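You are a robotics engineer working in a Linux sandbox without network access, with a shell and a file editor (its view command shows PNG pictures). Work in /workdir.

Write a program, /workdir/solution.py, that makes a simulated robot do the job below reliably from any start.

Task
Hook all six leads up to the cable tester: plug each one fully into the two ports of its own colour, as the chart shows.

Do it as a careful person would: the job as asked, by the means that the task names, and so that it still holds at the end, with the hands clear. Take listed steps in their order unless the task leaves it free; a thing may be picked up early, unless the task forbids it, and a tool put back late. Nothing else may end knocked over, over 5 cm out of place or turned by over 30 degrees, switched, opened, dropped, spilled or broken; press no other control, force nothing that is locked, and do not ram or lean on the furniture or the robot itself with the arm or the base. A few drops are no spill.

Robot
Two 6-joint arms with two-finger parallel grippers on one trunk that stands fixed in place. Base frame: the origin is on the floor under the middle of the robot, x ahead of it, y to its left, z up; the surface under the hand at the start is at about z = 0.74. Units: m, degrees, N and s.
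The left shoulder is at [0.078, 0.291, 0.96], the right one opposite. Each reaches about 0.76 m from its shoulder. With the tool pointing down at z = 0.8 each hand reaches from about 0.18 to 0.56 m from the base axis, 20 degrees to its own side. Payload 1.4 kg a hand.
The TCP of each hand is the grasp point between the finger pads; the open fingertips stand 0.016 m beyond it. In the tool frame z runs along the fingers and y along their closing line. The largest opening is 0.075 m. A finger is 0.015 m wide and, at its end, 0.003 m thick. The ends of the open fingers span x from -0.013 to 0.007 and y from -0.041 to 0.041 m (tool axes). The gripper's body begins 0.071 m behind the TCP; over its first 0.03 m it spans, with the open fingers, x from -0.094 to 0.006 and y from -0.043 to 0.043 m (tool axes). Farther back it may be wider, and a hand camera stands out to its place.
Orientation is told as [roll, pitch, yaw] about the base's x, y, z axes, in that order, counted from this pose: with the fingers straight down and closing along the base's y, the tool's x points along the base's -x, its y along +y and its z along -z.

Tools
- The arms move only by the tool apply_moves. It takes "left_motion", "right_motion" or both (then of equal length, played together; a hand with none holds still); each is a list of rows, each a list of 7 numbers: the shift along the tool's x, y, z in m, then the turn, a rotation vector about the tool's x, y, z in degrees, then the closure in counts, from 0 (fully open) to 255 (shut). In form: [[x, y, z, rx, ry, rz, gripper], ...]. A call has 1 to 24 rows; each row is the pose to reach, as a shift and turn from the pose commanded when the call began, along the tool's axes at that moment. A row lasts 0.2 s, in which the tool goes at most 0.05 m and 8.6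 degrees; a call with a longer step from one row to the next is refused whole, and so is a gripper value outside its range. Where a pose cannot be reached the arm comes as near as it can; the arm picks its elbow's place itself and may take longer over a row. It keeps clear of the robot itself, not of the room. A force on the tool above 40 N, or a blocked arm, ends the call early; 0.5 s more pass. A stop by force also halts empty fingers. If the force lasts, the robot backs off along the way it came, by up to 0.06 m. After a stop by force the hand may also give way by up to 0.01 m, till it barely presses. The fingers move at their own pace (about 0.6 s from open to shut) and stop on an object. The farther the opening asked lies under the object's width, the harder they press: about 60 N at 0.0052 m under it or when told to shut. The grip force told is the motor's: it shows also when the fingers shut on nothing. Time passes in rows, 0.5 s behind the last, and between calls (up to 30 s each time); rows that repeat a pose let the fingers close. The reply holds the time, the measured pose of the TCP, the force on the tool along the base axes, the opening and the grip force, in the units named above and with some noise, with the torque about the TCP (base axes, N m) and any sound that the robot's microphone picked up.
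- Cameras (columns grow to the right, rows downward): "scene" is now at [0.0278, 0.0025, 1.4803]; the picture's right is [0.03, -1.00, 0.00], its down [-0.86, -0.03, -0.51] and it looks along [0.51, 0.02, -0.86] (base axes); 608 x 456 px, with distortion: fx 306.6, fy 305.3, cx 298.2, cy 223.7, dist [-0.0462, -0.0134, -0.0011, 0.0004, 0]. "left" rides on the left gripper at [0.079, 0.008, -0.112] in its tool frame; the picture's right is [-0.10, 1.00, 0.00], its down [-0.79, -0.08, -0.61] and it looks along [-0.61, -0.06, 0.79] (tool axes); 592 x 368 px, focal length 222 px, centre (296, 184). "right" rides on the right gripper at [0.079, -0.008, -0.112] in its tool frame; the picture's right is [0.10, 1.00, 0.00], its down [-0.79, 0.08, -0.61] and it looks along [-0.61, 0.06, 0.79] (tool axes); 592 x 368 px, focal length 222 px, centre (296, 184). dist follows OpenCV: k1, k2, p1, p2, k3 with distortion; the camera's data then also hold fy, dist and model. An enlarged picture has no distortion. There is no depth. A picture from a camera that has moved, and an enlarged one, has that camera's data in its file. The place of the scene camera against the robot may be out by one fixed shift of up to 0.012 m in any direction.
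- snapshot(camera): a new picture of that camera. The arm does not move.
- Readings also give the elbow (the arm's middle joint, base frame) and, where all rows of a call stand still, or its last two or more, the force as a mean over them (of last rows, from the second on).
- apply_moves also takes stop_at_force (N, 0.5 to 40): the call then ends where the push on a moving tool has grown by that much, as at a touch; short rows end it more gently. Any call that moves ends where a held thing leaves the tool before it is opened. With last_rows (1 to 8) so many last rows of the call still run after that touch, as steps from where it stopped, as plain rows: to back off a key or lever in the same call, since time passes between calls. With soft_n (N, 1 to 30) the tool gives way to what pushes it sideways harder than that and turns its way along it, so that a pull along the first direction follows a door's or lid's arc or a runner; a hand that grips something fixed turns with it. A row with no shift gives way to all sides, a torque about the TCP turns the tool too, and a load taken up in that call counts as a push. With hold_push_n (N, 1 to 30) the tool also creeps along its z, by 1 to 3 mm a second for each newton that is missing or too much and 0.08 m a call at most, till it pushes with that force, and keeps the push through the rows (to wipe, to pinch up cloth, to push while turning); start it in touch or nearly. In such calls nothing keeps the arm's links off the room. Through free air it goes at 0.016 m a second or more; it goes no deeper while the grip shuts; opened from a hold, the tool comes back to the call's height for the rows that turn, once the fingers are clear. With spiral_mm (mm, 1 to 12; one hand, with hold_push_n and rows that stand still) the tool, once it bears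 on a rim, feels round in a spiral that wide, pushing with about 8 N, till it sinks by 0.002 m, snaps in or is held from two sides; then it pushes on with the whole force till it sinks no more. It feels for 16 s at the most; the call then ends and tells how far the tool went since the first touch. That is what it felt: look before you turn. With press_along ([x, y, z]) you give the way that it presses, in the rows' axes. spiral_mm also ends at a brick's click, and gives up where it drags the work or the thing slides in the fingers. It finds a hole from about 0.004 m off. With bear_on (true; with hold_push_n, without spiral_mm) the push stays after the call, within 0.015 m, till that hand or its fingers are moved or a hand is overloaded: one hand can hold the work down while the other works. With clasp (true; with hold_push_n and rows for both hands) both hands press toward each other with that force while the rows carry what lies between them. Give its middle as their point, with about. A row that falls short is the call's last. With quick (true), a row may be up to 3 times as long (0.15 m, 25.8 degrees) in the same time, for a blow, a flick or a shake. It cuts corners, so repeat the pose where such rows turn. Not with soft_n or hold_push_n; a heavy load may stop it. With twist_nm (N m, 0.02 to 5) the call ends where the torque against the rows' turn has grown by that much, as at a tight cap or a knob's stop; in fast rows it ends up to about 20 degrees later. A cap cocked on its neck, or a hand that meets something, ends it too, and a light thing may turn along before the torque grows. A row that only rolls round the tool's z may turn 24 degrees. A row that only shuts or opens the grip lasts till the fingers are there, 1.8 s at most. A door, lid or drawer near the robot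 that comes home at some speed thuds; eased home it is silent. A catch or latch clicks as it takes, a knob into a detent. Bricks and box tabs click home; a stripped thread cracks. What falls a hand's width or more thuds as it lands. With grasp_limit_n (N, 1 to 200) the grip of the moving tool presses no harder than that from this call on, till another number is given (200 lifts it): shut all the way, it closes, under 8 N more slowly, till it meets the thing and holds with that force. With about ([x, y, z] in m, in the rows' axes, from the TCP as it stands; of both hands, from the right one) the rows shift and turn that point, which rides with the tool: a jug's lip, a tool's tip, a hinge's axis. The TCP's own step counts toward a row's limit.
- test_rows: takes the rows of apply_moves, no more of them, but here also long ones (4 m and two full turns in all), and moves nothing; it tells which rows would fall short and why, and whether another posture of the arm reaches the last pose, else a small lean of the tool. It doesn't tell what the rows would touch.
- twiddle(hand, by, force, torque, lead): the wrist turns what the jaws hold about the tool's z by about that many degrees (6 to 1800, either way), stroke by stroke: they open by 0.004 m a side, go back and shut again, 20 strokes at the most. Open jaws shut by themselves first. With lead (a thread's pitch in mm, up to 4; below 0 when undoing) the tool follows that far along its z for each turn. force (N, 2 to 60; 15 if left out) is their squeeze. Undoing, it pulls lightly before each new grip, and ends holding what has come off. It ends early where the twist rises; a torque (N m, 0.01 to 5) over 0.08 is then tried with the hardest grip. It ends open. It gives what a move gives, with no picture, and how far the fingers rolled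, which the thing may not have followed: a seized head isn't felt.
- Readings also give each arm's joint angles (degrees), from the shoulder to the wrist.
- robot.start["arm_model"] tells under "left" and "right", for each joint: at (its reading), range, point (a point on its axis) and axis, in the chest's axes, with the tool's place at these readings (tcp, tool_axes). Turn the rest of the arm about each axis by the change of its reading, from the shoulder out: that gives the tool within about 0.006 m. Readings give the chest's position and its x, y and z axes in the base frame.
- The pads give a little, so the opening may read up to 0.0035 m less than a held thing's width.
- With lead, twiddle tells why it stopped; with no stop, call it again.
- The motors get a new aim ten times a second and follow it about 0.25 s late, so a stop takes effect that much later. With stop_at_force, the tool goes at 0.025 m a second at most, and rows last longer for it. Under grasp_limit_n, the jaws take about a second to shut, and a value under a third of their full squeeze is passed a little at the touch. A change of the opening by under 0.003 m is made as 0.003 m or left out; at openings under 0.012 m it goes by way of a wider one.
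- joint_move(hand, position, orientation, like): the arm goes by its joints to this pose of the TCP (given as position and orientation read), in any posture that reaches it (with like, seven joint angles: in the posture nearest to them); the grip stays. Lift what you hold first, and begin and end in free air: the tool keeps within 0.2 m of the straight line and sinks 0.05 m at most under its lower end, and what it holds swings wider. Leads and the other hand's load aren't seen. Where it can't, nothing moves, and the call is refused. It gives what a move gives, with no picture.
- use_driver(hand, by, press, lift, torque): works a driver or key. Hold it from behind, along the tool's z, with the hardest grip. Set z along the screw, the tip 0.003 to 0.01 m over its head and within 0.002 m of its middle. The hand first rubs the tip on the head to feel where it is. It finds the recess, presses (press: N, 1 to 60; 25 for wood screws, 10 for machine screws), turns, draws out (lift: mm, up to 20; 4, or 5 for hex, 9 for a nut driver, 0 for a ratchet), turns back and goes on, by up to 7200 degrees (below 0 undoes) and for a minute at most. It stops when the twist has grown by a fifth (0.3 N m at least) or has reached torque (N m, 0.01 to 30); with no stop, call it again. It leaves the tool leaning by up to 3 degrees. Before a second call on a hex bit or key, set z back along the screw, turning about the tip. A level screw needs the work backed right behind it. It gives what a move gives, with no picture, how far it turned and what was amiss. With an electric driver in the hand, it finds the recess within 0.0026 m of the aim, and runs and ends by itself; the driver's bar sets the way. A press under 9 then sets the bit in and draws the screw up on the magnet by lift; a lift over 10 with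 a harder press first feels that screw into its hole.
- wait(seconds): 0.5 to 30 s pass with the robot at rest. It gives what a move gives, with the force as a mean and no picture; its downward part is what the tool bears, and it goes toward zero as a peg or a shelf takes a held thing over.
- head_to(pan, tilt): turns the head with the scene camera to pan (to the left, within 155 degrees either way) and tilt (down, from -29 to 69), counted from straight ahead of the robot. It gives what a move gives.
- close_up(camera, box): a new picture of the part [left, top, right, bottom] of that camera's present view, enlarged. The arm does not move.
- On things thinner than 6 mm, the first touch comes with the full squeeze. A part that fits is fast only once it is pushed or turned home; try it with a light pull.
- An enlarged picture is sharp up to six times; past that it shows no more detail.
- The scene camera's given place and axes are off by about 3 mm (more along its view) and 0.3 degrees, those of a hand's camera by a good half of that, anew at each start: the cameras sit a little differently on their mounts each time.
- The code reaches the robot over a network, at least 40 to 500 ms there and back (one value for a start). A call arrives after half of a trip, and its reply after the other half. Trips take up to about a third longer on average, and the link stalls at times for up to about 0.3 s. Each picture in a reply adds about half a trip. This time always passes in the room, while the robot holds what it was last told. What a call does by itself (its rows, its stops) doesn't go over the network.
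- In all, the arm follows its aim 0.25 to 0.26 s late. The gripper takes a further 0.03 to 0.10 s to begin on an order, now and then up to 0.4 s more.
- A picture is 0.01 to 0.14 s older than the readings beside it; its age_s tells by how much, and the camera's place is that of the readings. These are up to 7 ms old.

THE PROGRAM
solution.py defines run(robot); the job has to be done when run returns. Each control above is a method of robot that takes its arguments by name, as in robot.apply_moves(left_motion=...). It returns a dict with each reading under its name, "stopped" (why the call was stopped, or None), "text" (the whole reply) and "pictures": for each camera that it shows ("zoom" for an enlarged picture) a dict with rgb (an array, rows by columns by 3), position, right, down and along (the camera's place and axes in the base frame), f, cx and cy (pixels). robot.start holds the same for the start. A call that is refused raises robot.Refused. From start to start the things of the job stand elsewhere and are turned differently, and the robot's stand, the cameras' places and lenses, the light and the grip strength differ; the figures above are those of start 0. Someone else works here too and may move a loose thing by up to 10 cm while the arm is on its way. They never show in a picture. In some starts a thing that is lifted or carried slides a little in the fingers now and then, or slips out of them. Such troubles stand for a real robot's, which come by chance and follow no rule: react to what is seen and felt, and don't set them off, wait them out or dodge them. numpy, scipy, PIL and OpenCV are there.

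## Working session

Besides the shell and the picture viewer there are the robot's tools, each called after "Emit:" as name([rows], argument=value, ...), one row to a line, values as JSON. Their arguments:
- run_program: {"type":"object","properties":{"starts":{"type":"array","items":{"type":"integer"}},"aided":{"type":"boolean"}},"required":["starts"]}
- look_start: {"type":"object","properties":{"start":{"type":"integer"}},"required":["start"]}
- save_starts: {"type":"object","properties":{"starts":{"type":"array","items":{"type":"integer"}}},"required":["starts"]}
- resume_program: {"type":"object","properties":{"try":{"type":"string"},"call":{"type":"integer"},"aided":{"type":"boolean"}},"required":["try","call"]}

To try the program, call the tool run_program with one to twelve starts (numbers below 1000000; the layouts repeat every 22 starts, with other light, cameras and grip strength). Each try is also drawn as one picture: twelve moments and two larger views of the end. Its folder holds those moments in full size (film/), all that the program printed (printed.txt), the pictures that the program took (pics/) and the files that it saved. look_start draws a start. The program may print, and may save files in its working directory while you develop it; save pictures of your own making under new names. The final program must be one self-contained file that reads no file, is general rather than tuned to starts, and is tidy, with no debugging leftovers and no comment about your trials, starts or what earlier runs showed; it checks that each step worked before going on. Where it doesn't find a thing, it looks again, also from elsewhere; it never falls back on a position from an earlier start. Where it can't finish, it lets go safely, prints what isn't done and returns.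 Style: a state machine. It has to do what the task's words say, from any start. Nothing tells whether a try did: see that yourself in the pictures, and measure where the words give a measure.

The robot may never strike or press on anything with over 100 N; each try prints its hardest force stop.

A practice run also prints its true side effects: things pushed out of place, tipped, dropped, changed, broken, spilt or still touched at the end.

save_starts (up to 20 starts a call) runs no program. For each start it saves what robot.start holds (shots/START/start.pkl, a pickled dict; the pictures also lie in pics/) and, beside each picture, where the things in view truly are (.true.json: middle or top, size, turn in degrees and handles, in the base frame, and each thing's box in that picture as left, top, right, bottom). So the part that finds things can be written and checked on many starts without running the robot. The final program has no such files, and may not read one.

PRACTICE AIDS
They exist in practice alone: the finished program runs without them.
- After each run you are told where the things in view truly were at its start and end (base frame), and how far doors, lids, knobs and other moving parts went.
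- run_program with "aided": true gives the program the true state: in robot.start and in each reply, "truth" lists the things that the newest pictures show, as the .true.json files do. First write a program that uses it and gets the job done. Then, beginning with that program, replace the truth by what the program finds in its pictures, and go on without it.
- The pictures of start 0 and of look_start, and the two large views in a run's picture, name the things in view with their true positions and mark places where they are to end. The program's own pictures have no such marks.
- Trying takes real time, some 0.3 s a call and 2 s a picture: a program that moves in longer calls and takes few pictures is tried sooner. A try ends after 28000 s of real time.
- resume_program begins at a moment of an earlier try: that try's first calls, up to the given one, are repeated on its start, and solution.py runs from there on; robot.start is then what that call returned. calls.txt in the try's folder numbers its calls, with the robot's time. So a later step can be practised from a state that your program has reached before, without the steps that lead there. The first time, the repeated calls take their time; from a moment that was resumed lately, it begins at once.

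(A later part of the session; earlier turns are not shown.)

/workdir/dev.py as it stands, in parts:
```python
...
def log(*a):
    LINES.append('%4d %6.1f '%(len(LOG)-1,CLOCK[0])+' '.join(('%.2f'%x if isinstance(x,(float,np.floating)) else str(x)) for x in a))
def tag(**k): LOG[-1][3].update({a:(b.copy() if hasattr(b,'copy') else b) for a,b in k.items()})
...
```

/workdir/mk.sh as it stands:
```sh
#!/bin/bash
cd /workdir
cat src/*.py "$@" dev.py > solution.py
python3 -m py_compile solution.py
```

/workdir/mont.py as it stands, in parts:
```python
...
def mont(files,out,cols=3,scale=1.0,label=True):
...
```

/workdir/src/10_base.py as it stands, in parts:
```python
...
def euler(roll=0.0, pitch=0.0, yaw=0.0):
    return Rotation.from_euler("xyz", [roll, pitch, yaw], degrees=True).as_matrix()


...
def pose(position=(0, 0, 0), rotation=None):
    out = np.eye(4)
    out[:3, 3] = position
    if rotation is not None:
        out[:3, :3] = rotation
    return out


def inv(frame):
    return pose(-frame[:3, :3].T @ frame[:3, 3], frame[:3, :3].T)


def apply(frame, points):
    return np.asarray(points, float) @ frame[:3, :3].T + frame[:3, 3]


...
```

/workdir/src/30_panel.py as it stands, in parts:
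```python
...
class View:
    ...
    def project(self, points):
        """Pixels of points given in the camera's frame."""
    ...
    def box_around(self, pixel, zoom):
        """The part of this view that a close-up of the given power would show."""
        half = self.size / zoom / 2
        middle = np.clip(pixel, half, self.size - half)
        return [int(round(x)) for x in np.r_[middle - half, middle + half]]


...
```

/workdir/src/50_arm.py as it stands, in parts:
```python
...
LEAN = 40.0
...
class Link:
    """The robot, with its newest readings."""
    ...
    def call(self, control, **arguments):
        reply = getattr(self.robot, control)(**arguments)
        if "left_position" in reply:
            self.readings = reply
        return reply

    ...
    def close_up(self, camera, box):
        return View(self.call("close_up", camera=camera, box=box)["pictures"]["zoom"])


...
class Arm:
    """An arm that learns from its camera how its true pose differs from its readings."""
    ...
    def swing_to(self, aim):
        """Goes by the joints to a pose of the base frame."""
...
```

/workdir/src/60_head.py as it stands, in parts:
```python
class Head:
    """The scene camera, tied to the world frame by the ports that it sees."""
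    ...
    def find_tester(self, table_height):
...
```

```bash
cd /workdir && cat src/30_panel.py
```

```text
# --------------------------------------------------------------------------
# Pictures, and the camera's pose from the pattern round the ports
# --------------------------------------------------------------------------

class View:
    """A picture, its lens and the camera's pose as the robot reads it."""

    def __init__(self, picture):
        self.rgb = np.asarray(picture["rgb"], np.float32)
        self.size = np.array(self.rgb.shape[1::-1])
        self.focal = np.array([picture["f"], picture.get("fy", picture["f"])])
        self.centre = np.array([picture["cx"], picture["cy"]]) - 0.5
        self.dist = picture.get("dist")
        axes = np.array([picture[name] for name in ("right", "down", "along")]).T
        self.read = pose(picture["position"], Rotation.from_matrix(axes).as_matrix())

    def project(self, points):
        """Pixels of points given in the camera's frame."""
        xy = points[..., :2] / np.maximum(points[..., 2:], 0.005)
        if self.dist is not None:
            k1, k2, p1, p2, k3 = self.dist
            x, y = xy[..., 0], xy[..., 1]
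            r2 = np.minimum(x * x + y * y, 2.2)
            gain = 1 + r2 * (k1 + r2 * (k2 + r2 * k3))
            xy = np.stack([x * gain + 2 * p1 * x * y + p2 * (r2 + 2 * x * x),
                           y * gain + p1 * (r2 + 2 * y * y) + 2 * p2 * x * y], -1)
        return xy * self.focal + self.centre

    def project_each(self, to_cameras, points):
        """Pixels of the same points under each of many poses."""
        return self.project(points @ to_cameras[:, :3, :3].transpose(0, 2, 1) + to_cameras[:, None, :3, 3])

    def holds(self, pixels, margin=0):
        return np.all((pixels >= margin) & (pixels <= self.size - 1 - margin), axis=-1)

    def box_around(self, pixel, zoom):
        """The part of this view that a close-up of the given power would show."""
        half = self.size / zoom / 2
        middle = np.clip(pixel, half, self.size - half)
        return [int(round(x)) for x in np.r_[middle - half, middle + half]]


def sample(image, pixels):
    flat = np.clip(pixels, -9, 4000).astype(np.float32).reshape(-1, 2)
    grid = np.pad(flat, ((0, 1024 - len(flat) % 1024), (0, 0))).reshape(-1, 1024, 2)
    out = cv2.remap(image, grid, None, cv2.INTER_LINEAR, borderMode=cv2.BORDER_REPLICATE)
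    return out.reshape((-1,) + image.shape[2:])[:len(flat)].reshape(pixels.shape[:-1] + image.shape[2:])


def ramp(value, low, high):
    return np.clip((value - low) / (high - low), 0, 1)


def log_colour(rgb):
    return np.log(np.asarray(rgb, np.float32) + 12)


def hue_likeness(rgb, colour):
    """How much pixels look red, blue, green or yellow, from 0 to 1."""
    r, g, b = rgb[..., 0], rgb[..., 1], rgb[..., 2]
    level = np.maximum(np.maximum(r, g), b) + 12
    if colour == "red":
        return ramp((r - np.maximum(g, b)) / level, 0.22, 0.44)
    if colour == "blue":
        return ramp((b - np.maximum(r, g)) / level, 0.09, 0.25)
    if colour == "green":
        return ramp((g - np.maximum(r, b)) / level, 0.09, 0.25)
    return ramp((np.minimum(r, g) - b) / level, 0.27, 0.43)


def edge_centres(windows):
    """Where the colour changes in profiles sampled each half pixel, from their middles."""
    light = (windows / 255) ** 2.2
    change = light[:, -3:].mean(1) - light[:, :3].mean(1)
    slope = np.maximum(np.einsum("nmc,nc->nm", np.diff(light, axis=1), change), 0) ** 2 + 1e-18
    places = (np.arange(slope.shape[1]) - (slope.shape[1] - 1) / 2) / 2
    return slope @ places / slope.sum(1)


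class Edges:
    """Model points with the places where their edges were found in a view."""

    def __init__(self, view, points, found, normals, weights):
        self.view, self.points, self.found, self.normals, self.weights = view, points, found, normals, weights

    def misses(self, to_camera):
        return ((self.view.project(apply(to_camera, self.points)) - self.found) * self.normals).sum(1)


def fit_edges(views, find, to_camera, start, prior, doubt, reaches):
    """Robust pose fit. Returns the pose, its information matrix and the points that agree."""
    current = start
    for reach in reaches:
        edges = [find(view, to_camera(current), reach) for view in views]
        trust = np.concatenate([e.weights for e in edges])

        def misses(frame):
            return np.concatenate([e.misses(to_camera(frame)) for e in edges])

        for step in range(4):
            miss = misses(current)
            slope = np.stack([(misses(nudged(current, d)) - miss) / 1e-5 for d in np.eye(6) * 1e-5], 1)
            weight = trust / (1 + (miss / max(0.45, reach * 0.6 ** (step + 1))) ** 2) ** 2 / 0.5 ** 2
            information = slope.T @ (slope * weight[:, None])
            pull = offset(current, prior) / doubt ** 2 - slope.T @ (weight * miss)
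            current = nudged(current, np.linalg.solve(information + np.diag(doubt ** -2.0), pull))
    return current, information, np.vstack([e.points for e in edges])[np.abs(misses(current)) < 0.9]


class Outline:
    """Points on known edges, each with its direction and the colour step across it."""

    def __init__(self, segments):
        rows = [(a + (b - a) * (i + 1) / (count + 1), unit(b - a), log_colour(PAINT[outer]) - log_colour(PAINT[inner]))
                for a, b, inner, outer, count in segments for i in range(count)]
        self.points, self.ways, self.steps = (np.array(column) for column in zip(*rows))

    def seen(self, view, to_camera):
        """The points' pixels, and the outward normals of the edges there."""
        pixels = view.project(apply(to_camera, self.points))
        way = unit(view.project(apply(to_camera, self.points + self.ways * MM)) - pixels)
        return pixels, np.c_[way[:, 1], -way[:, 0]]

    def find(self, view, to_camera, reach):
        pixels, normals = self.seen(view, to_camera)
        along = np.arange(-reach - 3, reach + 3.01, 0.5)
        profile = sample(view.rgb, pixels[:, None] + along[None, :, None] * normals[:, None])
        logs, end = log_colour(profile), len(along) - 6
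        step = sum(logs[:, 6 + k:end + k] - logs[:, 6 - k:end - k] for k in (2, 3, 4, 5)) / 4
        size = np.linalg.norm(self.steps, axis=1)[:, None]
        like = np.einsum("nmc,nc->nm", step, self.steps) / size
        unlike = np.sqrt(np.maximum((step ** 2).sum(-1) - like ** 2, 0))
        score = (np.minimum(like, 2.6 * size - like) - unlike) / size
        in_view = view.holds(pixels, 5) & (apply(to_camera, self.points)[:, 2] > 0.03)
        keep = np.flatnonzero((score.max(1) > 0.3) & in_view)
        best = score.argmax(1)[keep]
        place = along[best + 6] + edge_centres(profile[keep[:, None], best[:, None] + np.arange(13)])
        return Edges(view, self.points[keep], pixels[keep] + place[:, None] * normals[keep], normals[keep],
                     np.minimum(size[keep, 0] / 0.8, 1) ** 2)


def port_outline():
    segments = []
    for (colour, _), port in PORTS.items():
        for half, low, high, *look in ((19, -19, 25, colour, "grey", 7), (12, -11, 11.3, "plate", colour, 4)):
            corners = port + np.array([[0, -half, low], [0, half, low], [0, half, high], [0, -half, high]]) * MM
            segments += [(a, b, *look) for a, b in zip(corners, np.roll(corners, -1, axis=0))]
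    return Outline(segments)


PORT_OUTLINE = port_outline()
ON_PAINT = np.array([[0, y, z] for y, z in ((-15, -15), (15, -15), (-15.5, 0), (15.5, 0),
                                            (-13, 18), (0, 18), (13, 18))]) * MM
OFF_PAINT = np.array([[0, y, z] for y, z in ((-24, 3), (24, 3), (0, -25), (0, 31), (-7, 6), (7, 6))]) * MM


def best_panel_pose(view, to_cameras):
    """Index of the world-to-camera pose that lays the coloured squares best on the picture."""
    soft = cv2.GaussianBlur(view.rgb, (0, 0), 0.8)
    score = 0
    for colour in ("red", "blue", "yellow", "green"):
        likeness = cv2.GaussianBlur(hue_likeness(soft, colour), (0, 0), 1.0)
        ports = np.array([PORTS[colour, box] for box in BOXES])[:, None]
        for points, weight in ((ON_PAINT, 1.0), (OFF_PAINT, -0.7)):
            pixels = view.project_each(to_cameras, (ports + points).reshape(-1, 3))
            score = score + weight * (sample(likeness, pixels) * view.holds(pixels)).sum(1)
    return int(np.argmax(score))


def pose_grid(shifts, turns):
    """All poses made of the listed shifts and turns (degrees) along and about x, y and z."""
    grid = np.stack(np.meshgrid(*shifts, *turns, indexing="ij"), -1).reshape(-1, 6).astype(float)
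    poses = np.tile(np.eye(4), (len(grid), 1, 1))
    poses[:, :3, :3] = Rotation.from_rotvec(grid[:, 3:], degrees=True).as_matrix()
    poses[:, :3, 3] = grid[:, :3]
    return poses


def span(reach, step):
    return np.arange(-round(reach / step), round(reach / step) + 1) * step


def search_camera(view, camera):
    """A rough pose of a hand camera whose given pose may be many degrees out."""
    to_camera = inv(camera)
    for grid in (pose_grid([0, 0, 0], [span(10, 0.8), span(10, 0.8), span(9, 3)]),
                 pose_grid([span(0.024, 0.006), 0, span(0.021, 0.007)], [span(1, 0.5), span(6, 0.6), span(2, 1)])):
        choices = grid @ to_camera
        to_camera = choices[best_panel_pose(view, choices)]
    return inv(to_camera)
```

```bash
cd /workdir && cat src/50_arm.py src/60_head.py
```

```text
# --------------------------------------------------------------------------
# The arms. A hand's pose is that of its "pinch": the lowest corner of the
# fingertips, with x ahead and z up while the tool leans as it does for plugging.
# --------------------------------------------------------------------------

JOINTS = [0, 1, 3, 4, 5, 6]
FINGERS_DOWN = np.diag([-1.0, 1.0, -1.0])
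LEAN = 40.0
PINCH = pose([0.007, 0.0, 0.016], (euler(pitch=-LEAN) @ FINGERS_DOWN).T)
FULL_OPENING = 0.075
DEAD_BAND = np.radians([0.08, 0.3, 0.15, 0.7, 0.45, 0.6])
FINGER = np.array([[-34, 17.5, 39.7], [-18.3, 7.7, 21.3], [-1.9, 2.9, 1.8], [0, 1.5, 0],
                   [1, -0.1, 1.2], [7.3, -0.2, 8.6], [8.9, 0.3, 39]]) * MM


def finger_outline(opening):
    """The two fingers' edges as the hand's camera sees them."""
    chain = FINGER + [0, opening / 2, 0]
    return Outline([(a, b, "finger", "table", int(np.linalg.norm(b - a) / (1.5 * MM)) - 2)
                    for side in (chain, chain[::-1] * [1, -1, 1]) for a, b in zip(side[1:], side)])


class Link:
    """The robot, with its newest readings."""

    def __init__(self, robot):
        self.robot = robot
        self.readings = robot.start

    def call(self, control, **arguments):
        reply = getattr(self.robot, control)(**arguments)
        if "left_position" in reply:
            self.readings = reply
        return reply

    def snapshot(self, camera):
        return View(self.call("snapshot", camera=camera)["pictures"][camera])

    def close_up(self, camera, box):
        return View(self.call("close_up", camera=camera, box=box)["pictures"]["zoom"])


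class Chain:
    """An arm's kinematics: joint angles in radians to the pinch in the base frame."""

    def __init__(self, start, side):
        model = start["arm_model"][side]
        chest = pose(start["chest position"], Rotation.from_matrix(np.array(start["chest axes"]).T).as_matrix())
        self.home = np.radians(model["at"])[JOINTS]
        self.limits = np.radians(model["range"])[JOINTS]
        self.limits[2, 0] = max(self.limits[2, 0], np.radians(16))
        self.points = apply(chest, np.array(model["point"])[JOINTS])
        self.axes = unit(np.array(model["axis"])[JOINTS] @ chest[:3, :3].T)
        tool = pose(model["tcp"], Rotation.from_matrix(np.array(model["tool_axes"]).T).as_matrix())
        self.end = chest @ tool @ PINCH

    def motion(self, joints):
        """The pinch's pose, and its motion along its own axes per turn of each joint."""
        frame, points, axes = np.eye(4), [], []
        for point, axis, turn in zip(self.points, self.axes, joints - self.home):
            points.append(apply(frame, point))
            axes.append(frame[:3, :3] @ axis)
            rotation = rot(axis * turn)
            frame = frame @ pose(point - rotation @ point, rotation)
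        frame = frame @ self.end
        swing = np.cross(axes, frame[:3, 3] - np.array(points))
        return frame, np.hstack([swing @ frame[:3, :3], axes @ frame[:3, :3]]).T

    def forward(self, joints):
        return self.motion(joints)[0]

    def solve(self, target, seed):
        """Joint angles for a pose of the pinch, and whether they reach it."""
        joints, scale = np.array(seed), np.array([1, 1, 1, 0.2, 0.2, 0.2])
        for _ in range(60):
            frame, slope = self.motion(joints)
            miss, slope = offset(frame, target) * scale, slope * scale[:, None]
            if np.linalg.norm(miss) < 2e-5:
                break
            step = np.linalg.solve(slope.T @ slope + 1e-4 * np.eye(6), slope.T @ miss)
            joints = np.clip(joints + step * min(1, 0.3 / (np.abs(step).max() + 1e-12)), *self.limits.T)
        return joints, np.linalg.norm(miss) < 0.5 * MM


class Arm:
    """An arm that learns from its camera how its true pose differs from its readings."""

    def __init__(self, link, side):
        start = link.robot.start
        self.link, self.side = link, side
        self.outward = 1 if side == "left" else -1
        self.chain = Chain(start, side)
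        self.lens = View(start["pictures"][side])
        self.read_mount = inv(self.chain.end) @ self.lens.read
        self.mount = self.read_mount.copy()
        self.base = np.eye(4)
        self.errors = np.zeros(12)
        self.doubt = np.diag(np.r_[spread(7, 0.7), np.radians([2.5] * 6)] ** 2)
        self.play = np.zeros(6)
        self.joints = self.chain.home.copy()
        self.aim = self.chain.end.copy()
        self.opening = FULL_OPENING

    # -- Where the hand is

    def reading(self, name):
        return self.link.readings[f"{self.side}_{name}"]

    def note_readings(self):
        tool = pose(self.reading("position"), euler(*self.reading("orientation")) @ FINGERS_DOWN)
        self.joints = self.chain.solve(tool @ PINCH, np.radians(self.reading("joint angles"))[JOINTS])[0]

    def modelled(self, joints, errors):
        return nudged(self.base, errors[:6]) @ self.chain.forward(joints + errors[6:])

    @property
    def pinch(self):
        return nudged(self.modelled(self.joints, self.errors), self.play)

    @property
    def camera(self):
        return self.pinch @ self.mount

    def joints_for(self, target, seed=None):
        """The readings at which the pinch truly has this pose, and whether there are any."""
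        goal = inv(nudged(self.base, self.errors[:6])) @ target @ inv(nudged(np.eye(4), self.play))
        joints, reached = self.chain.solve(goal, self.joints if seed is None else seed)
        return joints - self.errors[6:], reached

    def learn(self, seen, information):
        """Kalman update of the base and joint errors from a pose that the camera measured."""
        expected = self.modelled(self.joints, self.errors)
        slope = np.stack([offset(expected, self.modelled(self.joints, self.errors + d)) / 1e-5
                          for d in np.eye(12) * 1e-5], 1)
        slack = np.diag(spread(1.2, 0.2) ** 2)
        noise = np.linalg.inv(information + np.diag(spread(50, 20) ** -2.0)) + slack
        self.doubt += np.diag(np.r_[spread(0.1, 0.01), np.radians([0.02] * 6)] ** 2)
        gain = self.doubt @ slope.T @ np.linalg.inv(slope @ self.doubt @ slope.T + noise)
        self.errors += gain @ offset(expected, seen)
        self.doubt -= gain @ slope @ self.doubt
        self.play = slack @ np.linalg.solve(noise, offset(self.modelled(self.joints, self.errors), seen))

    def look(self):
        """Takes a picture and, if it shows the ports, corrects the hand's pose from it."""
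        view = self.link.snapshot(self.side)
        self.joints = self.chain.solve(view.read @ inv(self.read_mount), self.joints)[0]
        self.located = self.locate(view)
        return view

    def locate(self, view):
        prior = self.pinch
        unsure = self.doubt[11, 11] > np.radians(2) ** 2
        doubt = spread(15, 5) if unsure else spread(5, 1.5)
        for search in ((True,) if unsure else (False, True)):
            start = search_camera(view, self.camera) @ inv(self.mount) if search else prior
            seen, information, agreeing = fit_edges([view], PORT_OUTLINE.find, lambda p: inv(p @ self.mount),
                                                    start, prior, doubt, (7, 4, 2))
            self.agreeing = len(agreeing)
            if len(agreeing) >= (150 if search else 70) and np.all(np.abs(offset(prior, seen)) < 3 * doubt):
                self.learn(seen, information)
                return True
        return False

    def find_mount(self):
        """Finds the camera's true place on the hand from the outline of the open fingers."""
        outline = finger_outline(self.reading("gripper_width"))
        pixels, normals = outline.seen(self.lens, inv(self.read_mount))
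        view = self.link.close_up(self.side, self.lens.box_around(pixels.mean(0), 2.2))
        choices = pose_grid([span(0.008, 0.001), span(0.008, 0.001), span(0.008, 0.002)], [0, 0, 0]) @ inv(self.read_mount)
        pixels, light = view.project_each(choices, outline.points), log_colour(view.rgb.mean(2))
        contrast = sample(light, pixels + 3 * normals) - sample(light, pixels - 3 * normals)
        start = inv(choices[np.argmax(np.clip(contrast, 0, 0.6).sum(1))])
        mount, _, agreeing = fit_edges([view], outline.find, inv, start, self.read_mount, spread(4, 0.1), (4, 2))
        log("mount", self.side, show(offset(self.read_mount, mount)), len(agreeing), len(outline.points))
        if len(agreeing) < 0.6 * len(outline.points):
            return False
        self.mount = mount
        return True

    # -- Moving

    def play_rows(self, aims, **options):
        """Commands the pinch through poses of the base frame, in steps that the robot accepts."""
        path, last = [], self.aim
        for aim in aims:
            step = offset(last, aim)
            count = int(max(np.linalg.norm(step[:3]) / 0.04, np.degrees(np.linalg.norm(step[3:])) / 8.0)) + 1
            path += [nudged(last, step * (i + 1) / count) for i in range(count)]
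            last = aim
        closure = float(255 * np.clip(1 - self.opening / FULL_OPENING, 0, 1))
        for first in range(0, len(path), 24):
            part = path[first:first + 24]
            steps = [offset(self.aim @ inv(PINCH), aim @ inv(PINCH)) for aim in part]
            rows = [[*map(float, step[:3]), *map(float, np.degrees(step[3:])), closure] for step in steps]
            reply = self.link.call("apply_moves", **{f"{self.side}_motion": rows}, **options)
            self.aim = part[-1]
            self.note_readings()
            if reply["stopped"]:
                log("STOPPED", reply["stopped"])
                self.aim = self.chain.forward(self.joints)
                break
        return reply

    def grip(self, opening):
        self.opening = opening
        return self.play_rows([self.aim])

    def move(self, *targets, pace=0.03, rest=0):
        """Moves the pinch through true poses, leading each joint by its friction's dead band."""
        aims, last, joints, lead = [], self.pinch, self.joints, np.zeros(6)
        for target in targets:
            step = offset(last, target)
            count = int(max(np.linalg.norm(step[:3]), 0.25 * np.linalg.norm(step[3:])) / pace) + 1
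            for i in range(count):
                goal = self.joints_for(nudged(last, step * (i + 1) / count), joints)[0]
                lead = np.clip(lead + 4 * (goal - joints), -DEAD_BAND, DEAD_BAND)
                joints = goal
                aims.append(self.chain.forward(joints + lead))
            last = target
        return self.play_rows(aims + aims[-1:] * rest)

    def swing_to(self, aim):
        """Goes by the joints to a pose of the base frame."""
        tool = aim @ inv(PINCH)
        self.link.call("joint_move", hand=self.side, position=[float(x) for x in tool[:3, 3]],
                       orientation=[float(x) for x in angles(tool[:3, :3] @ FINGERS_DOWN)])
        self.aim = aim
        self.note_readings()


class Head:
    """The scene camera, tied to the world frame by the ports that it sees."""

    def __init__(self, link):
        self.link = link
        self.base = None

    def find_tester(self, table_height):
        view = self.view = self.link.snapshot("scene")
        guess = pose([0.55, 0.0, table_height])
        for grid in (pose_grid([span(0.2, 0.01), span(0.36, 0.012), 0], [0, 0, span(12, 4)]),
                     pose_grid([span(0.024, 0.003), span(0.015, 0.003), 0], [0, 0, span(5, 0.5)])):
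            guess = (guess @ grid)[best_panel_pose(view, inv(view.read) @ guess @ grid)]
        to_camera = inv(view.read) @ guess
        zooms = [self.link.close_up("scene", view.box_around(view.project(apply(to_camera, [0, y, 0.045])), 4.2))
                 for y in BOXES.values()]
        tester, _, agreeing = fit_edges(zooms, PORT_OUTLINE.find, lambda p: inv(view.read) @ p, guess, guess,
                                        spread(15, [0.4, 0.3, 3]), (12, 7, 4, 2))
        log("tester", tester[:3, 3], angles(tester), len(agreeing))
        if min((agreeing[:, 1] > 0).sum(), (agreeing[:, 1] < 0).sum()) < 120:
            return False
        self.base = inv(tester)
        return True
```

```bash
cd /workdir && cat dev.py setup_exp.py exp.py off.py pics.py mont.py
```

```text
import pickle, time, traceback, zlib
np.set_printoptions(precision=2, suppress=True, linewidth=220)
LOG=[]; LINES=[]; CLOCK=[0.0]
def log(*a):
    LINES.append('%4d %6.1f '%(len(LOG)-1,CLOCK[0])+' '.join(('%.2f'%x if isinstance(x,(float,np.floating)) else str(x)) for x in a))
def tag(**k): LOG[-1][3].update({a:(b.copy() if hasattr(b,'copy') else b) for a,b in k.items()})
def _slim(r):
    r=dict(r); r['pictures']={c:dict(p,rgb=cv2.imencode('.jpg',np.ascontiguousarray(p['rgb'][:,:,::-1]),[cv2.IMWRITE_JPEG_QUALITY,97,cv2.IMWRITE_JPEG_SAMPLING_FACTOR,cv2.IMWRITE_JPEG_SAMPLING_FACTOR_444])[1]) for c,p in r.get('pictures',{}).items()}
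    return r
class Rec:
    def __init__(s,robot): s.r=robot; s.start=robot.start; s.Refused=robot.Refused; LOG.append(('start',{},_slim(robot.start),{}))
    def __getattr__(s,n):
        if n.startswith('__'): raise AttributeError(n)
        def f(**k):
            t=time.time(); r=getattr(s.r,n)(**k); LOG.append((n,k,_slim(r),dict(dt=time.time()-t)))
            CLOCK[0]=r.get('time_s',CLOCK[0])
            extra=[l for l in r['text'].split('\n') if not l.startswith(('left_','right_','time_s','chest','head pan','left joints','right joints','taken')) and 'has an f' not in l]
            if extra: log('   >>',extra)
            return r
        return f
_main=globals().get('experiment') or run
def run(robot):
    t=time.time(); c=time.process_time()
    try: _main(Rec(robot))
    except Exception: log(traceback.format_exc()); print(traceback.format_exc())
    pickle.dump(LOG,open('log.pkl','wb')); open('log.txt','w').write('\n'.join(LINES)+'\n'); print('real %.0f cpu %.0f'%(time.time()-t,time.process_time()-c))
def setup(robot, sides=('left','right')):
    link=Link(robot); arms={s:Arm(link,s) for s in ('left','right')}
    for a in arms.values(): a.swing_to(pose([.25,.5*a.outward,1.0],euler(pitch=LEAN)))
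    head=Head(link); log(head.find_tester(.74))
    truth=link.call('snapshot',camera='scene').get('truth')
    for s in sides:
        a=arms[s]; a.base=head.base
        a.swing_to(inv(head.base)@pose([-.2,.42*a.outward,.12],euler(pitch=35)))
        a.find_mount()
        for y,x,z,p,yaw in ((.25,-.15,.1,10,-10),(.1,-.1,.07,0,0)):
            a.move(pose([x,y*a.outward,z],euler(0,p,yaw*a.outward)),rest=1); before=a.pinch; a.look(); log(s,a.located,a.agreeing,show(offset(before,a.pinch)),np.degrees(a.errors[6:]))
        a.move(pose([-.2,.3*a.outward,.12]))
    return link,arms,head,truth
def show(d):
    if d.shape==(4,4): return np.r_[d[:3,3]/MM,angles(d)].round(1)
    return np.r_[d[:3]/MM,np.degrees(d[3:])].round(1)
def true_plug(head,t):
    k=PLUGS[t['name'].split()[0]]
    P=pose(t['centre'],euler(yaw=t['yaw']+90))@pose([(k.length+.01+k.pin)/2-k.pin,0,0])
    P=inv(pose([.557,.0505,.74]))@P
    return P
def experiment(robot):
    link,arms,head,truth=setup(robot,('left',))
    a=arms['left']
    t=[t for t in truth if t['name']=='blue plug'][0]; P=true_plug(head,t); k=PLUGS['blue']
    G=P@pose([-.019,0,0]); G[2,3]=.001
    a.opening=.034
    def st(n):
        r=link.readings
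        log(n,'pinch',show(a.pinch),'lag',np.degrees(a.chain.solve(a.aim,a.joints)[0]-a.joints),'F',a.reading('force'),a.reading('ft_torque'),a.reading('gripper_width'))
    def zoom(**kw):
        link.close_up(a.side,a.lens.box_around(a.lens.project(apply(inv(a.mount),[0,0,.007])),5)); tag(pinch=a.pinch,mount=a.mount,**kw)
    a.move(shifted(G,[0,0,.08]),shifted(G,[0,0,.025])); st('hover'); a.look(); st('seen'); log('want',show(G))
    a.move(G,pace=.008); st('down'); a.look(); st('seen'); zoom()
    a.grip(0); st('shut'); a.look(); st('seen'); zoom()
    H=inv(a.pinch)@P; H=pose([H[0,3],0,H[2,3]],euler(pitch=angles(H)[1])); log('held',show(H))
    port=PORTS['blue','SEND']
    at=lambda gap,dy=0,dz=0: pose(port+[-k.pin-gap,dy,dz])@inv(H)
    a.move(shifted(a.pinch,[0,0,.05]),at(.03)); st('pre'); a.look(); st('seen'); zoom()
    for gap in (.012,.006,.003,.003):
        a.move(at(gap),pace=.006); log('err',show(offset(at(gap),a.pinch))); a.look(); log('seen err',show(offset(at(gap),a.pinch)),a.agreeing); zoom()
    j0=a.chain.solve(a.aim,a.joints)[0]; A0=a.aim
    for d in (3,6,9,12,15,18,21,24,28,32,36):
        a.play_rows([A0@H@pose([d*MM,0,0])@inv(H)]*2); st('push%d'%d); e=show(offset(at(0),a.pinch)); er,do=a.errors.copy(),a.doubt.copy(); pl=a.play; a.look(); log('   err',e,'seen',show(offset(at(0),a.pinch))); zoom(); a.errors,a.doubt,a.play=er,do,pl
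        if np.linalg.norm(a.reading('force'))>28: break
    a.move(a.pinch); st('relax'); a.grip(.03); a.move(shifted(a.pinch,[-.01,0,.04]),pose([-.2,.4,.15]))
    link.close_up('scene',[150,130,310,250])
import glob,pickle,sys,time
for _f in sorted(glob.glob('/workdir/src/*.py')): exec(compile(open(_f).read(),_f,'exec'))
import mont
np.set_printoptions(precision=2,suppress=True,linewidth=220)
def log(*a): print(*a)
def tag(**k): pass
def pic(p):
    if p['rgb'].ndim<3: p=dict(p,rgb=cv2.imdecode(p['rgb'],1)[:,:,::-1])
    return p
def view_of(l):
    return View(pic(list(l[2]['pictures'].values())[0]))
def load(n): return pickle.load(open(glob.glob('/workdir/runs/%03d_*/log.pkl'%int(n))[0],'rb'))
def show(d):
    if d.shape==(4,4): return np.r_[d[:3,3]/MM,angles(d)].round(1)
    return np.r_[d[:3]/MM,np.degrees(d[3:])].round(1)
def bgr(v,gamma=1): return np.ascontiguousarray((255*(v.rgb/255)**gamma).astype(np.uint8)[:,:,::-1])
# usage: pics.py run cols scale idx...   (hand pictures are shown upright)
from off import *
L=load(sys.argv[1]); ims=[]
for a in sys.argv[4:]:
    for i in (range(int(a.split('-')[0]),int(a.split('-')[1])+1) if '-' in a else [int(a)]):
        if i>=len(L) or not L[i][2]['pictures']: continue
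        im=bgr(view_of(L[i]),.85)
        if L[i][1].get('camera')!='scene': im=np.ascontiguousarray(im[::-1,::-1])
        cv2.putText(im,str(i),(4,22),0,.7,(0,255,255),2); ims.append(im)
mont.mont(ims,'/workdir/v/a.png',int(sys.argv[2]),float(sys.argv[3]))
import sys,cv2,numpy as np,glob,os
def mont(files,out,cols=3,scale=1.0,label=True):
    ims=[cv2.imread(f) if isinstance(f,str) else f for f in files]
    ims=[cv2.resize(i,None,fx=scale,fy=scale,interpolation=cv2.INTER_AREA if scale<1 else cv2.INTER_CUBIC) for i in ims]
    h=max(i.shape[0] for i in ims); w=max(i.shape[1] for i in ims)
    rows=(len(ims)+cols-1)//cols
    M=np.zeros((rows*h,cols*w,3),np.uint8)
    for k,i in enumerate(ims):
        r,c=divmod(k,cols)
        M[r*h:r*h+i.shape[0],c*w:c*w+i.shape[1]]=i
        if label and isinstance(files[k],str): cv2.putText(M,os.path.basename(files[k])[:-4],(c*w+3,r*h+14),0,0.45,(0,255,255),1)
    cv2.imwrite(out,M)
if __name__=='__main__':
    mont(sys.argv[4:],sys.argv[1],int(sys.argv[2]),float(sys.argv[3]))
def plot(x,ys,w=400,h=300,line=False):
    im=np.full((h,w,3),255,np.uint8); ys=np.atleast_2d(ys); x=np.asarray(x,float)
    x0,x1,y0,y1=x.min(),x.max(),ys.min(),ys.max()
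    X=lambda a:int(20+(a-x0)/(x1-x0+1e-9)*(w-40)); Y=lambda a:int(h-20-(a-y0)/(y1-y0+1e-9)*(h-40))
    cv2.line(im,(X(0),0),(X(0),h),(200,)*3); cv2.line(im,(0,Y(0)),(w,Y(0)),(200,)*3)
    for y,c in zip(ys,[(200,0,0),(0,150,0),(0,0,220),(0,150,200),(150,0,150),(0,0,0)]):
        for i,(a,b) in enumerate(zip(x,y)):
            cv2.circle(im,(X(a),Y(b)),2,c,-1)
            if line and i: cv2.line(im,(X(x[i-1]),Y(y[i-1])),(X(a),Y(b)),c)
    cv2.putText(im,'x %.3g..%.3g y %.3g..%.3g'%(x0,x1,y0,y1),(5,12),0,.42,(0,0,0)); cv2.rectangle(im,(0,0),(w-1,h-1),(0,0,0))
    return im
```

View /workdir/start0/pics/000_scene.png

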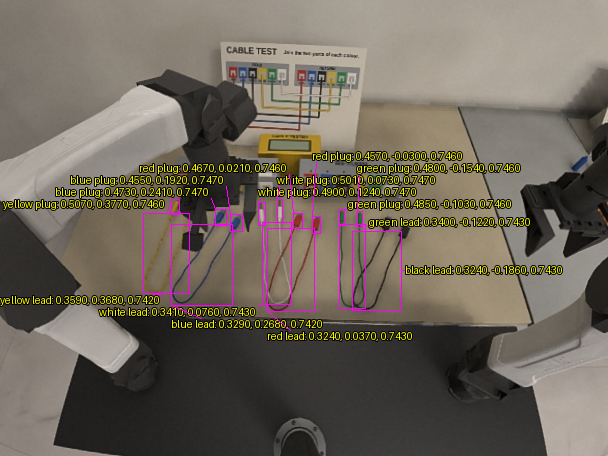

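```bash
cd /workdir && ls runs/008_start0 runs/008_start0/film && cat runs/008_start0/log.txt | cut -c1-230 && cat runs/008_start0/printed.txt && head -30 runs/008_start0/calls.txt
```

```text
runs/008_start0:
calls.txt
film
film.png
log.pkl
log.txt
pics
printed.txt
solution.py

runs/008_start0/film:
00_0s.png
01_3s.png
02_3s.png
03_9s.png
04_15s.png
05_20s.png
06_20s.png
07_26s.png
08_31s.png
09_36s.png
10_42s.png
11_43s.png
   5    2.5 tester [0.56 0.05 0.74] [0.04 0.18 0.04] 528
   5    2.5 True
   8    4.2 mount left [-0.6  0.2 -1.3  0.   0.   0. ] 101 104
  10    6.5 left True 447 [ 4.  -1.7  8.4 -1.  -2.8  2. ] [-0.47 -0.69 -0.18 -1.65 -0.33  1.98]
  12    9.0 left True 476 [-1.8  0.3  1.3 -0.  -0.1 -0. ] [-0.09 -0.62  0.09 -1.94 -0.09  2.3 ]
  14   13.5 hover pinch [-97.2 193.5  20.9  -0.5   1.5 -20.8] lag [ 0.12  0.24 -0.46 -1.53 -0.48 -0.72] F [-0.3, -0.5, 1.5] [0.02, 0.06, 0.01] 0.03
  15   13.5 seen pinch [-94.4 193.9  21.8  -0.1   0.8 -20.5] lag [ 0.15  0.2  -0.41 -0.76 -0.45 -0.67] F [-0.3, -0.5, 1.5] [0.02, 0.06, 0.01] 0.03
  15   13.5 want [-89.1 192.5   1.    0.   -0.  -21. ]
  16   14.9 down pinch [-91.  193.2   0.3  -0.    0.2 -20.8] lag [-0.02  0.4  -0.45 -0.7  -0.58 -0.69] F [-1.3, 0.3, 2.0] [0.01, 0.07, 0.04] 0.03
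  17   14.9 seen pinch [-89.3 192.5   1.6  -0.   -0.  -21. ] lag [ 0.02  0.39 -0.47 -0.45 -0.48 -0.65] F [-1.3, 0.3, 2.0] [0.01, 0.07, 0.04] 0.03
  19   16.1 shut pinch [-88.4 191.3   2.    0.1  -0.3 -21.4] lag [-0.11  0.33 -0.44 -0.17 -0.35 -0.38] F [-2.0, -0.3, 1.6] [0.01, 0.06, 0.05] 0.02
  20   16.1 seen pinch [-88.1 192.1   2.4   0.1  -0.2 -21.3] lag [-0.06  0.37 -0.45 -0.24 -0.32 -0.37] F [-2.0, -0.3, 1.6] [0.01, 0.06, 0.05] 0.02
  21   16.1 held [18.   0.   4.6  0.   0.2  0. ]
  22   18.2 pre pinch [-62.1 240.6  34.4  -0.1   0.1  -0.6] lag [-0.2   0.24 -0.15 -0.92  0.85  0.94] F [-3.3, -0.1, 2.2] [-0.01, 0.05, -0.05] 0.02
  23   18.2 seen pinch [-61.8 238.2  34.7  -0.3   0.1  -0.9] lag [-0.12  0.28 -0.14 -0.95  0.69  0.69] F [-3.3, -0.1, 2.2] [-0.01, 0.05, -0.05] 0.02
  25   19.9 err [-1.1  1.2 -0.5 -0.   0.4  0.1]
  26   19.9 seen err [-1.3  1.6 -0.7 -0.   0.5  0.3] 216
  28   21.1 err [-0.5 -0.8 -1.7 -0.   0.2 -0. ]
  29   21.1 seen err [-0.7  1.5 -1.7 -0.   0.2  0.3] 221
  31   22.2 err [-2.   0.3 -1.2 -0.   0.1  0.2]
  32   22.2 seen err [-2.1  1.2 -0.9 -0.   0.1  0.3] 223
  34   23.3 err [-1.8  0.1 -1.5 -0.   0.2  0.2]
  35   23.3 seen err [-1.9  0.1 -1.3 -0.   0.2  0.1] 222
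  37   24.6 push3 pinch [-33.  241.8  33.6   0.    0.3   0. ] lag [-0.01  0.21 -0.19  0.31 -0.34 -0.62] F [-4.4, 0.5, 1.0] [0.04, -0.06, 0.05] 0.02
  38   24.6    err [-2.1 -0.7 -1.8  0.   0.5  0. ] seen [-2.5 -0.9 -2.  -0.   0.6  0. ]
  40   25.8 push6 pinch [-33.1 241.9  32.3  -0.    0.8  -0. ] lag [ 0.06  0.39 -0.51 -0.06 -0.21 -0.56] F [-5.0, 0.0, 0.8] [-0.02, -0.02, 0.02] 0.02
  41   25.8    err [-2.2 -0.6 -3.  -0.   1.  -0. ] seen [-2.5 -0.9 -3.2 -0.   1.   0. ]
  43   27.1 push9 pinch [-33.  242.1  30.6   0.    1.5   0.1] lag [ 0.07  0.39 -0.55 -0.71 -0.29 -0.62] F [-6.2, 0.6, 1.5] [-0.01, -0.08, 0.04] 0.02
  44   27.1    err [-2.1 -0.4 -4.7  0.   1.7  0.1] seen [-2.6 -0.9 -5.   0.   1.8  0. ]
  46   28.4 push12 pinch [-32.6 242.3  29.    0.    2.2   0.1] lag [ 0.1   0.35 -0.5  -1.42 -0.29 -0.58] F [-6.0, -0.3, 2.7] [0.0, -0.06, 0.03] 0.02
  47   28.4    err [-1.7 -0.2 -6.4  0.   2.4  0.1] seen [-2.6 -1.  -6.6  0.   2.5  0. ]
  49   29.6 push15 pinch [-32.5 241.7  27.3   0.    2.9   0. ] lag [ 0.06  0.34 -0.49 -2.12 -0.23 -0.61] F [-7.9, 0.6, 3.0] [0.01, -0.09, 0.0] 0.02
  50   29.6    err [-1.6 -0.8 -8.   0.   3.1  0. ] seen [-2.6 -1.  -8.4  0.   3.2 -0. ]
  52   31.1 push18 pinch [-32.4 241.6  26.    0.    3.6   0. ] lag [ 0.04  0.37 -0.51 -2.84 -0.25 -0.61] F [-9.3, -0.7, 2.4] [-0.01, -0.08, 0.03] 0.02
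  53   31.1    err [-1.5 -0.9 -9.3  0.   3.8  0. ] seen [-2.6 -1.  -9.8  0.   4.  -0. ]
  55   32.4 push21 pinch [-32.3 241.7  24.7   0.1   4.3   0. ] lag [ 0.06  0.39 -0.49 -3.57 -0.26 -0.58] F [-10.1, 0.1, 3.4] [-0.01, -0.11, 0.02] 0.02
  56   32.4    err [ -1.4  -0.8 -10.7   0.1   4.5   0. ] seen [ -2.6  -1.1 -11.4   0.1   4.7  -0. ]
  58   33.7 push24 pinch [-31.9 241.5  22.4   0.    5.   -0. ] lag [ 0.07  0.22 -0.44 -4.15 -0.17 -0.56] F [-11.3, 1.0, 2.4] [-0.04, -0.08, 0.01] 0.02
  59   33.7    err [ -1.   -1.  -13.    0.1   5.2  -0. ] seen [ -2.6  -1.1 -13.9   0.1   5.4  -0. ]
  61   35.0 push28 pinch [-31.7 241.5  21.1   0.1   5.7  -0. ] lag [ 0.08  0.4  -0.72 -4.76 -0.19 -0.54] F [-11.6, 0.5, 3.7] [0.0, -0.07, 0.02] 0.02
  62   35.0    err [ -0.8  -1.  -14.2   0.1   5.9  -0. ] seen [ -2.7  -1.2 -15.4   0.1   6.1  -0. ]
  64   36.3 push32 pinch [-31.6 241.4  18.9   0.1   6.6  -0. ] lag [ 0.07  0.35 -0.78 -5.55 -0.21 -0.54] F [-12.2, 0.5, 3.7] [-0.04, -0.07, 0.02] 0.02
  65   36.3    err [ -0.7  -1.1 -16.5   0.1   6.8  -0. ] seen [ -2.5  -1.5 -17.8   0.1   6.9  -0.1]
  67   37.5 push36 pinch [-31.5 241.1  17.4   0.1   7.5  -0.1] lag [ 0.07  0.4  -0.79 -6.49 -0.14 -0.53] F [-13.4, 0.7, 2.6] [-0.02, -0.07, 0.01] 0.02
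  68   37.5    err [ -0.6  -1.4 -17.9   0.1   7.7  -0.1] seen [ -2.6  -1.6 -19.4   0.1   7.9  -0. ]
  70   38.6 relax pinch [-32.8 241.   17.3   0.1   8.   -0.1] lag [-0.06 -0.03  0.24 -0.71 -0.01 -0.05] F [-2.9, -0.2, -0.6] [0.02, -0.03, 0.0] 0.02
real 55 cpu 2
1 1.6 s joint_move
2 2.5 s joint_move
3 2.5 s snapshot
4 2.9 s close_up
5 3.0 s close_up
6 3.2 s snapshot
7 4.2 s joint_move
8 4.2 s close_up
9 6.5 s apply_moves
10 6.6 s snapshot
11 9.0 s apply_moves
12 9.1 s snapshot
13 11.3 s apply_moves
14 13.5 s apply_moves
15 13.6 s snapshot
16 14.9 s apply_moves
17 14.9 s snapshot
18 15.1 s close_up
19 16.1 s apply_moves
20 16.2 s snapshot
21 16.4 s close_up
22 18.2 s apply_moves
23 18.3 s snapshot
24 18.4 s close_up
25 19.9 s apply_moves
26 19.9 s snapshot
27 20.1 s close_up
28 21.1 s apply_moves
29 21.2 s snapshot
30 21.4 s close_up
```

```bash
cd /workdir && python3 pics.py 8 3 0.9 3 15 17 20 21 23 24 35 36
```

```text
(no output)
```

View /workdir/v/a.png

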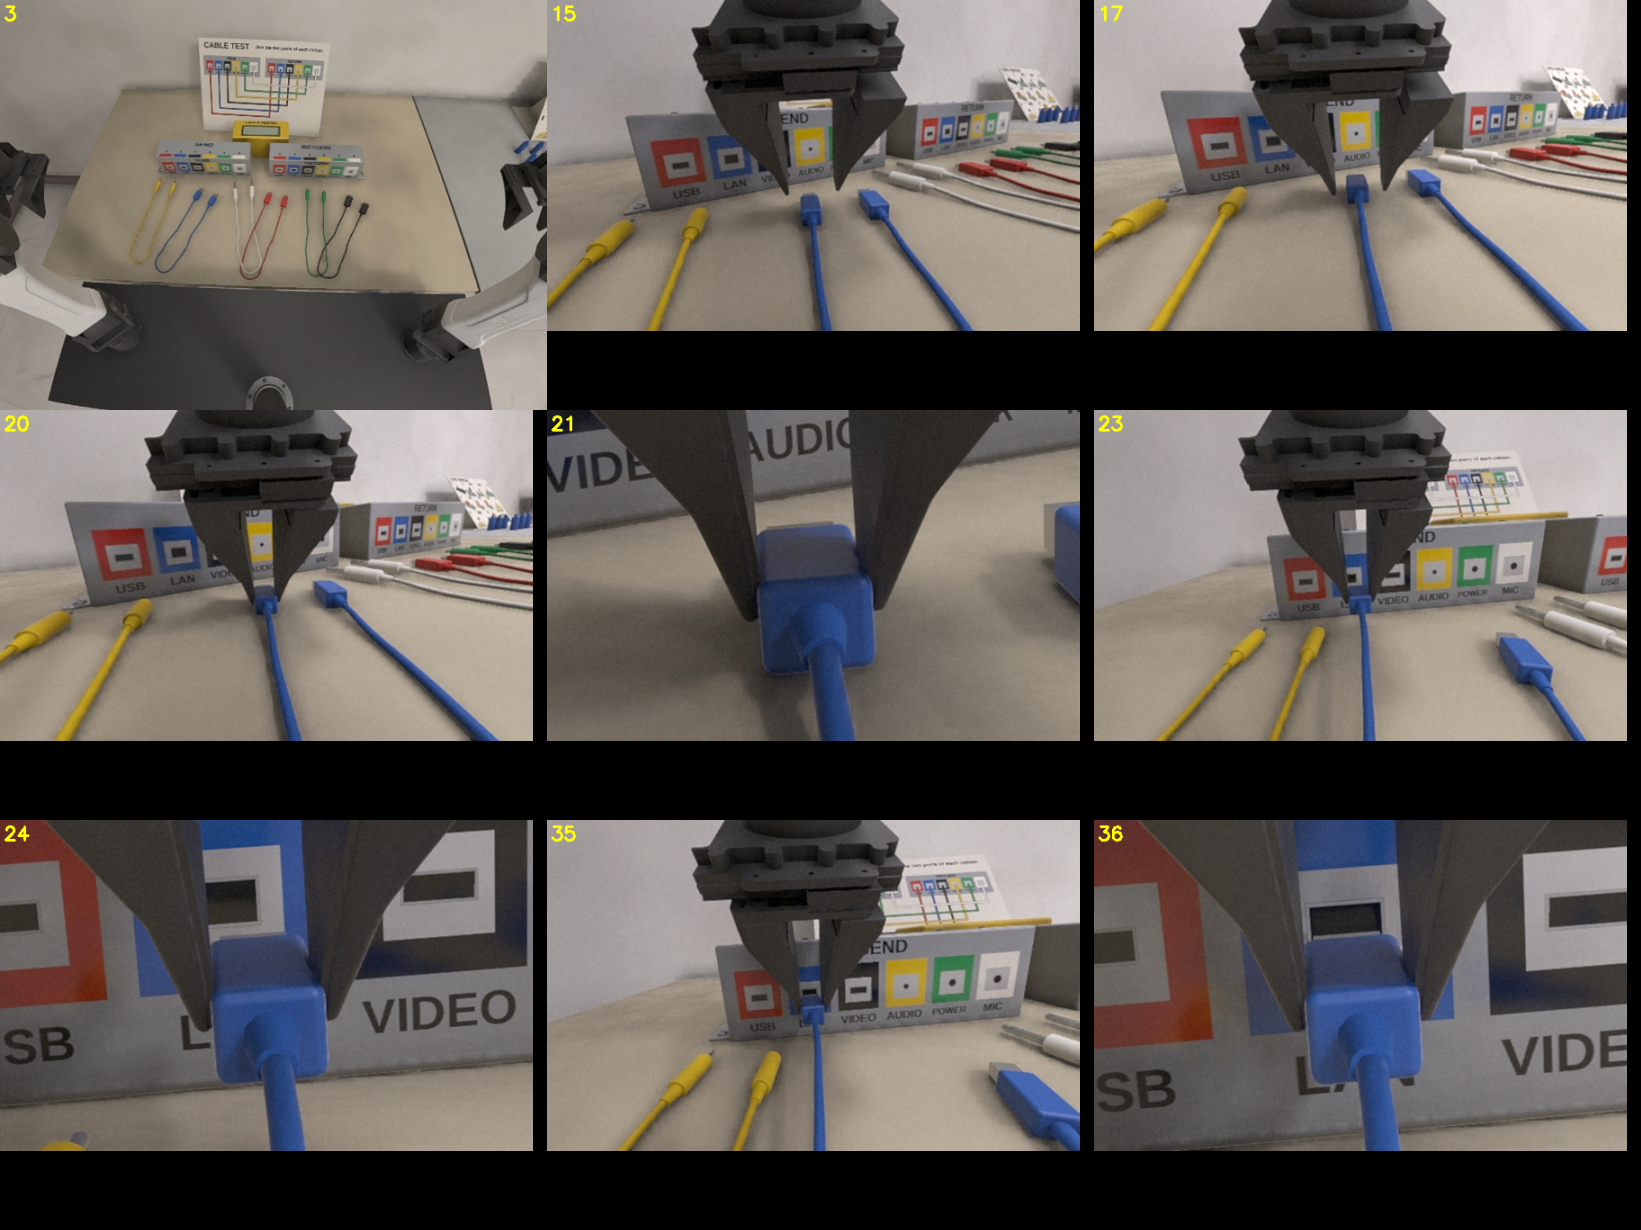

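```bash
cd /workdir && ls shots/1 shots/1/pics && python3 - <<'E'
import cv2,mont
ims=[cv2.imread(f'shots/{i}/pics/000_scene.png')[100:350,90:520] for i in range(11)]
mont.mont(ims,'v/a.png',4,0.95)
E
```

```text
shots/1:
pics
start.pkl

shots/1/pics:
000_left.json
000_left.png
000_left.true.json
000_right.json
000_right.png
000_right.true.json
000_scene.json
000_scene.png
000_scene.true.json
```

View /workdir/v/a.png

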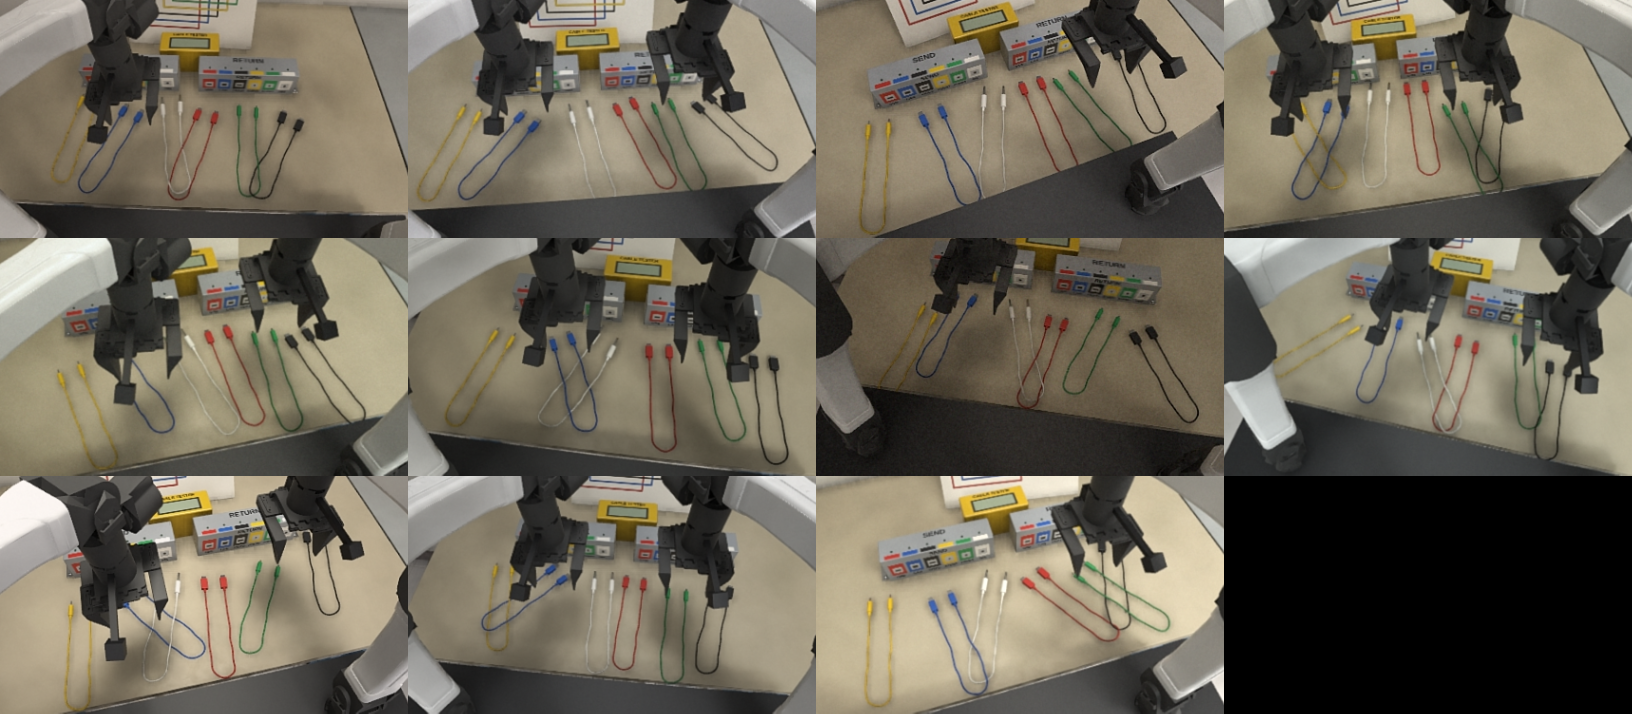

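```bash
cd /workdir && cat > exp.py <<'E'
def experiment(robot):
    link=Link(robot); arms={s:Arm(link,s) for s in ('left','right')}
    for a in arms.values(): a.swing_to(pose([.25,.5*a.outward,1.0],euler(pitch=LEAN)))
    link.call('head_to',pan=0,tilt=58)
    head=Head(link); ok=head.find_tester(.74); log(ok)
    if not ok: return
    v=head.view; tc=inv(head.base@v.read)
    for y in (.3,0,-.3):
        link.close_up('scene',v.box_around(v.project(apply(tc,[-.11,y,0])),3.2)); tag(base=head.base)
E
./mk.sh setup_exp.py exp.py
```

```text
(no output)
```

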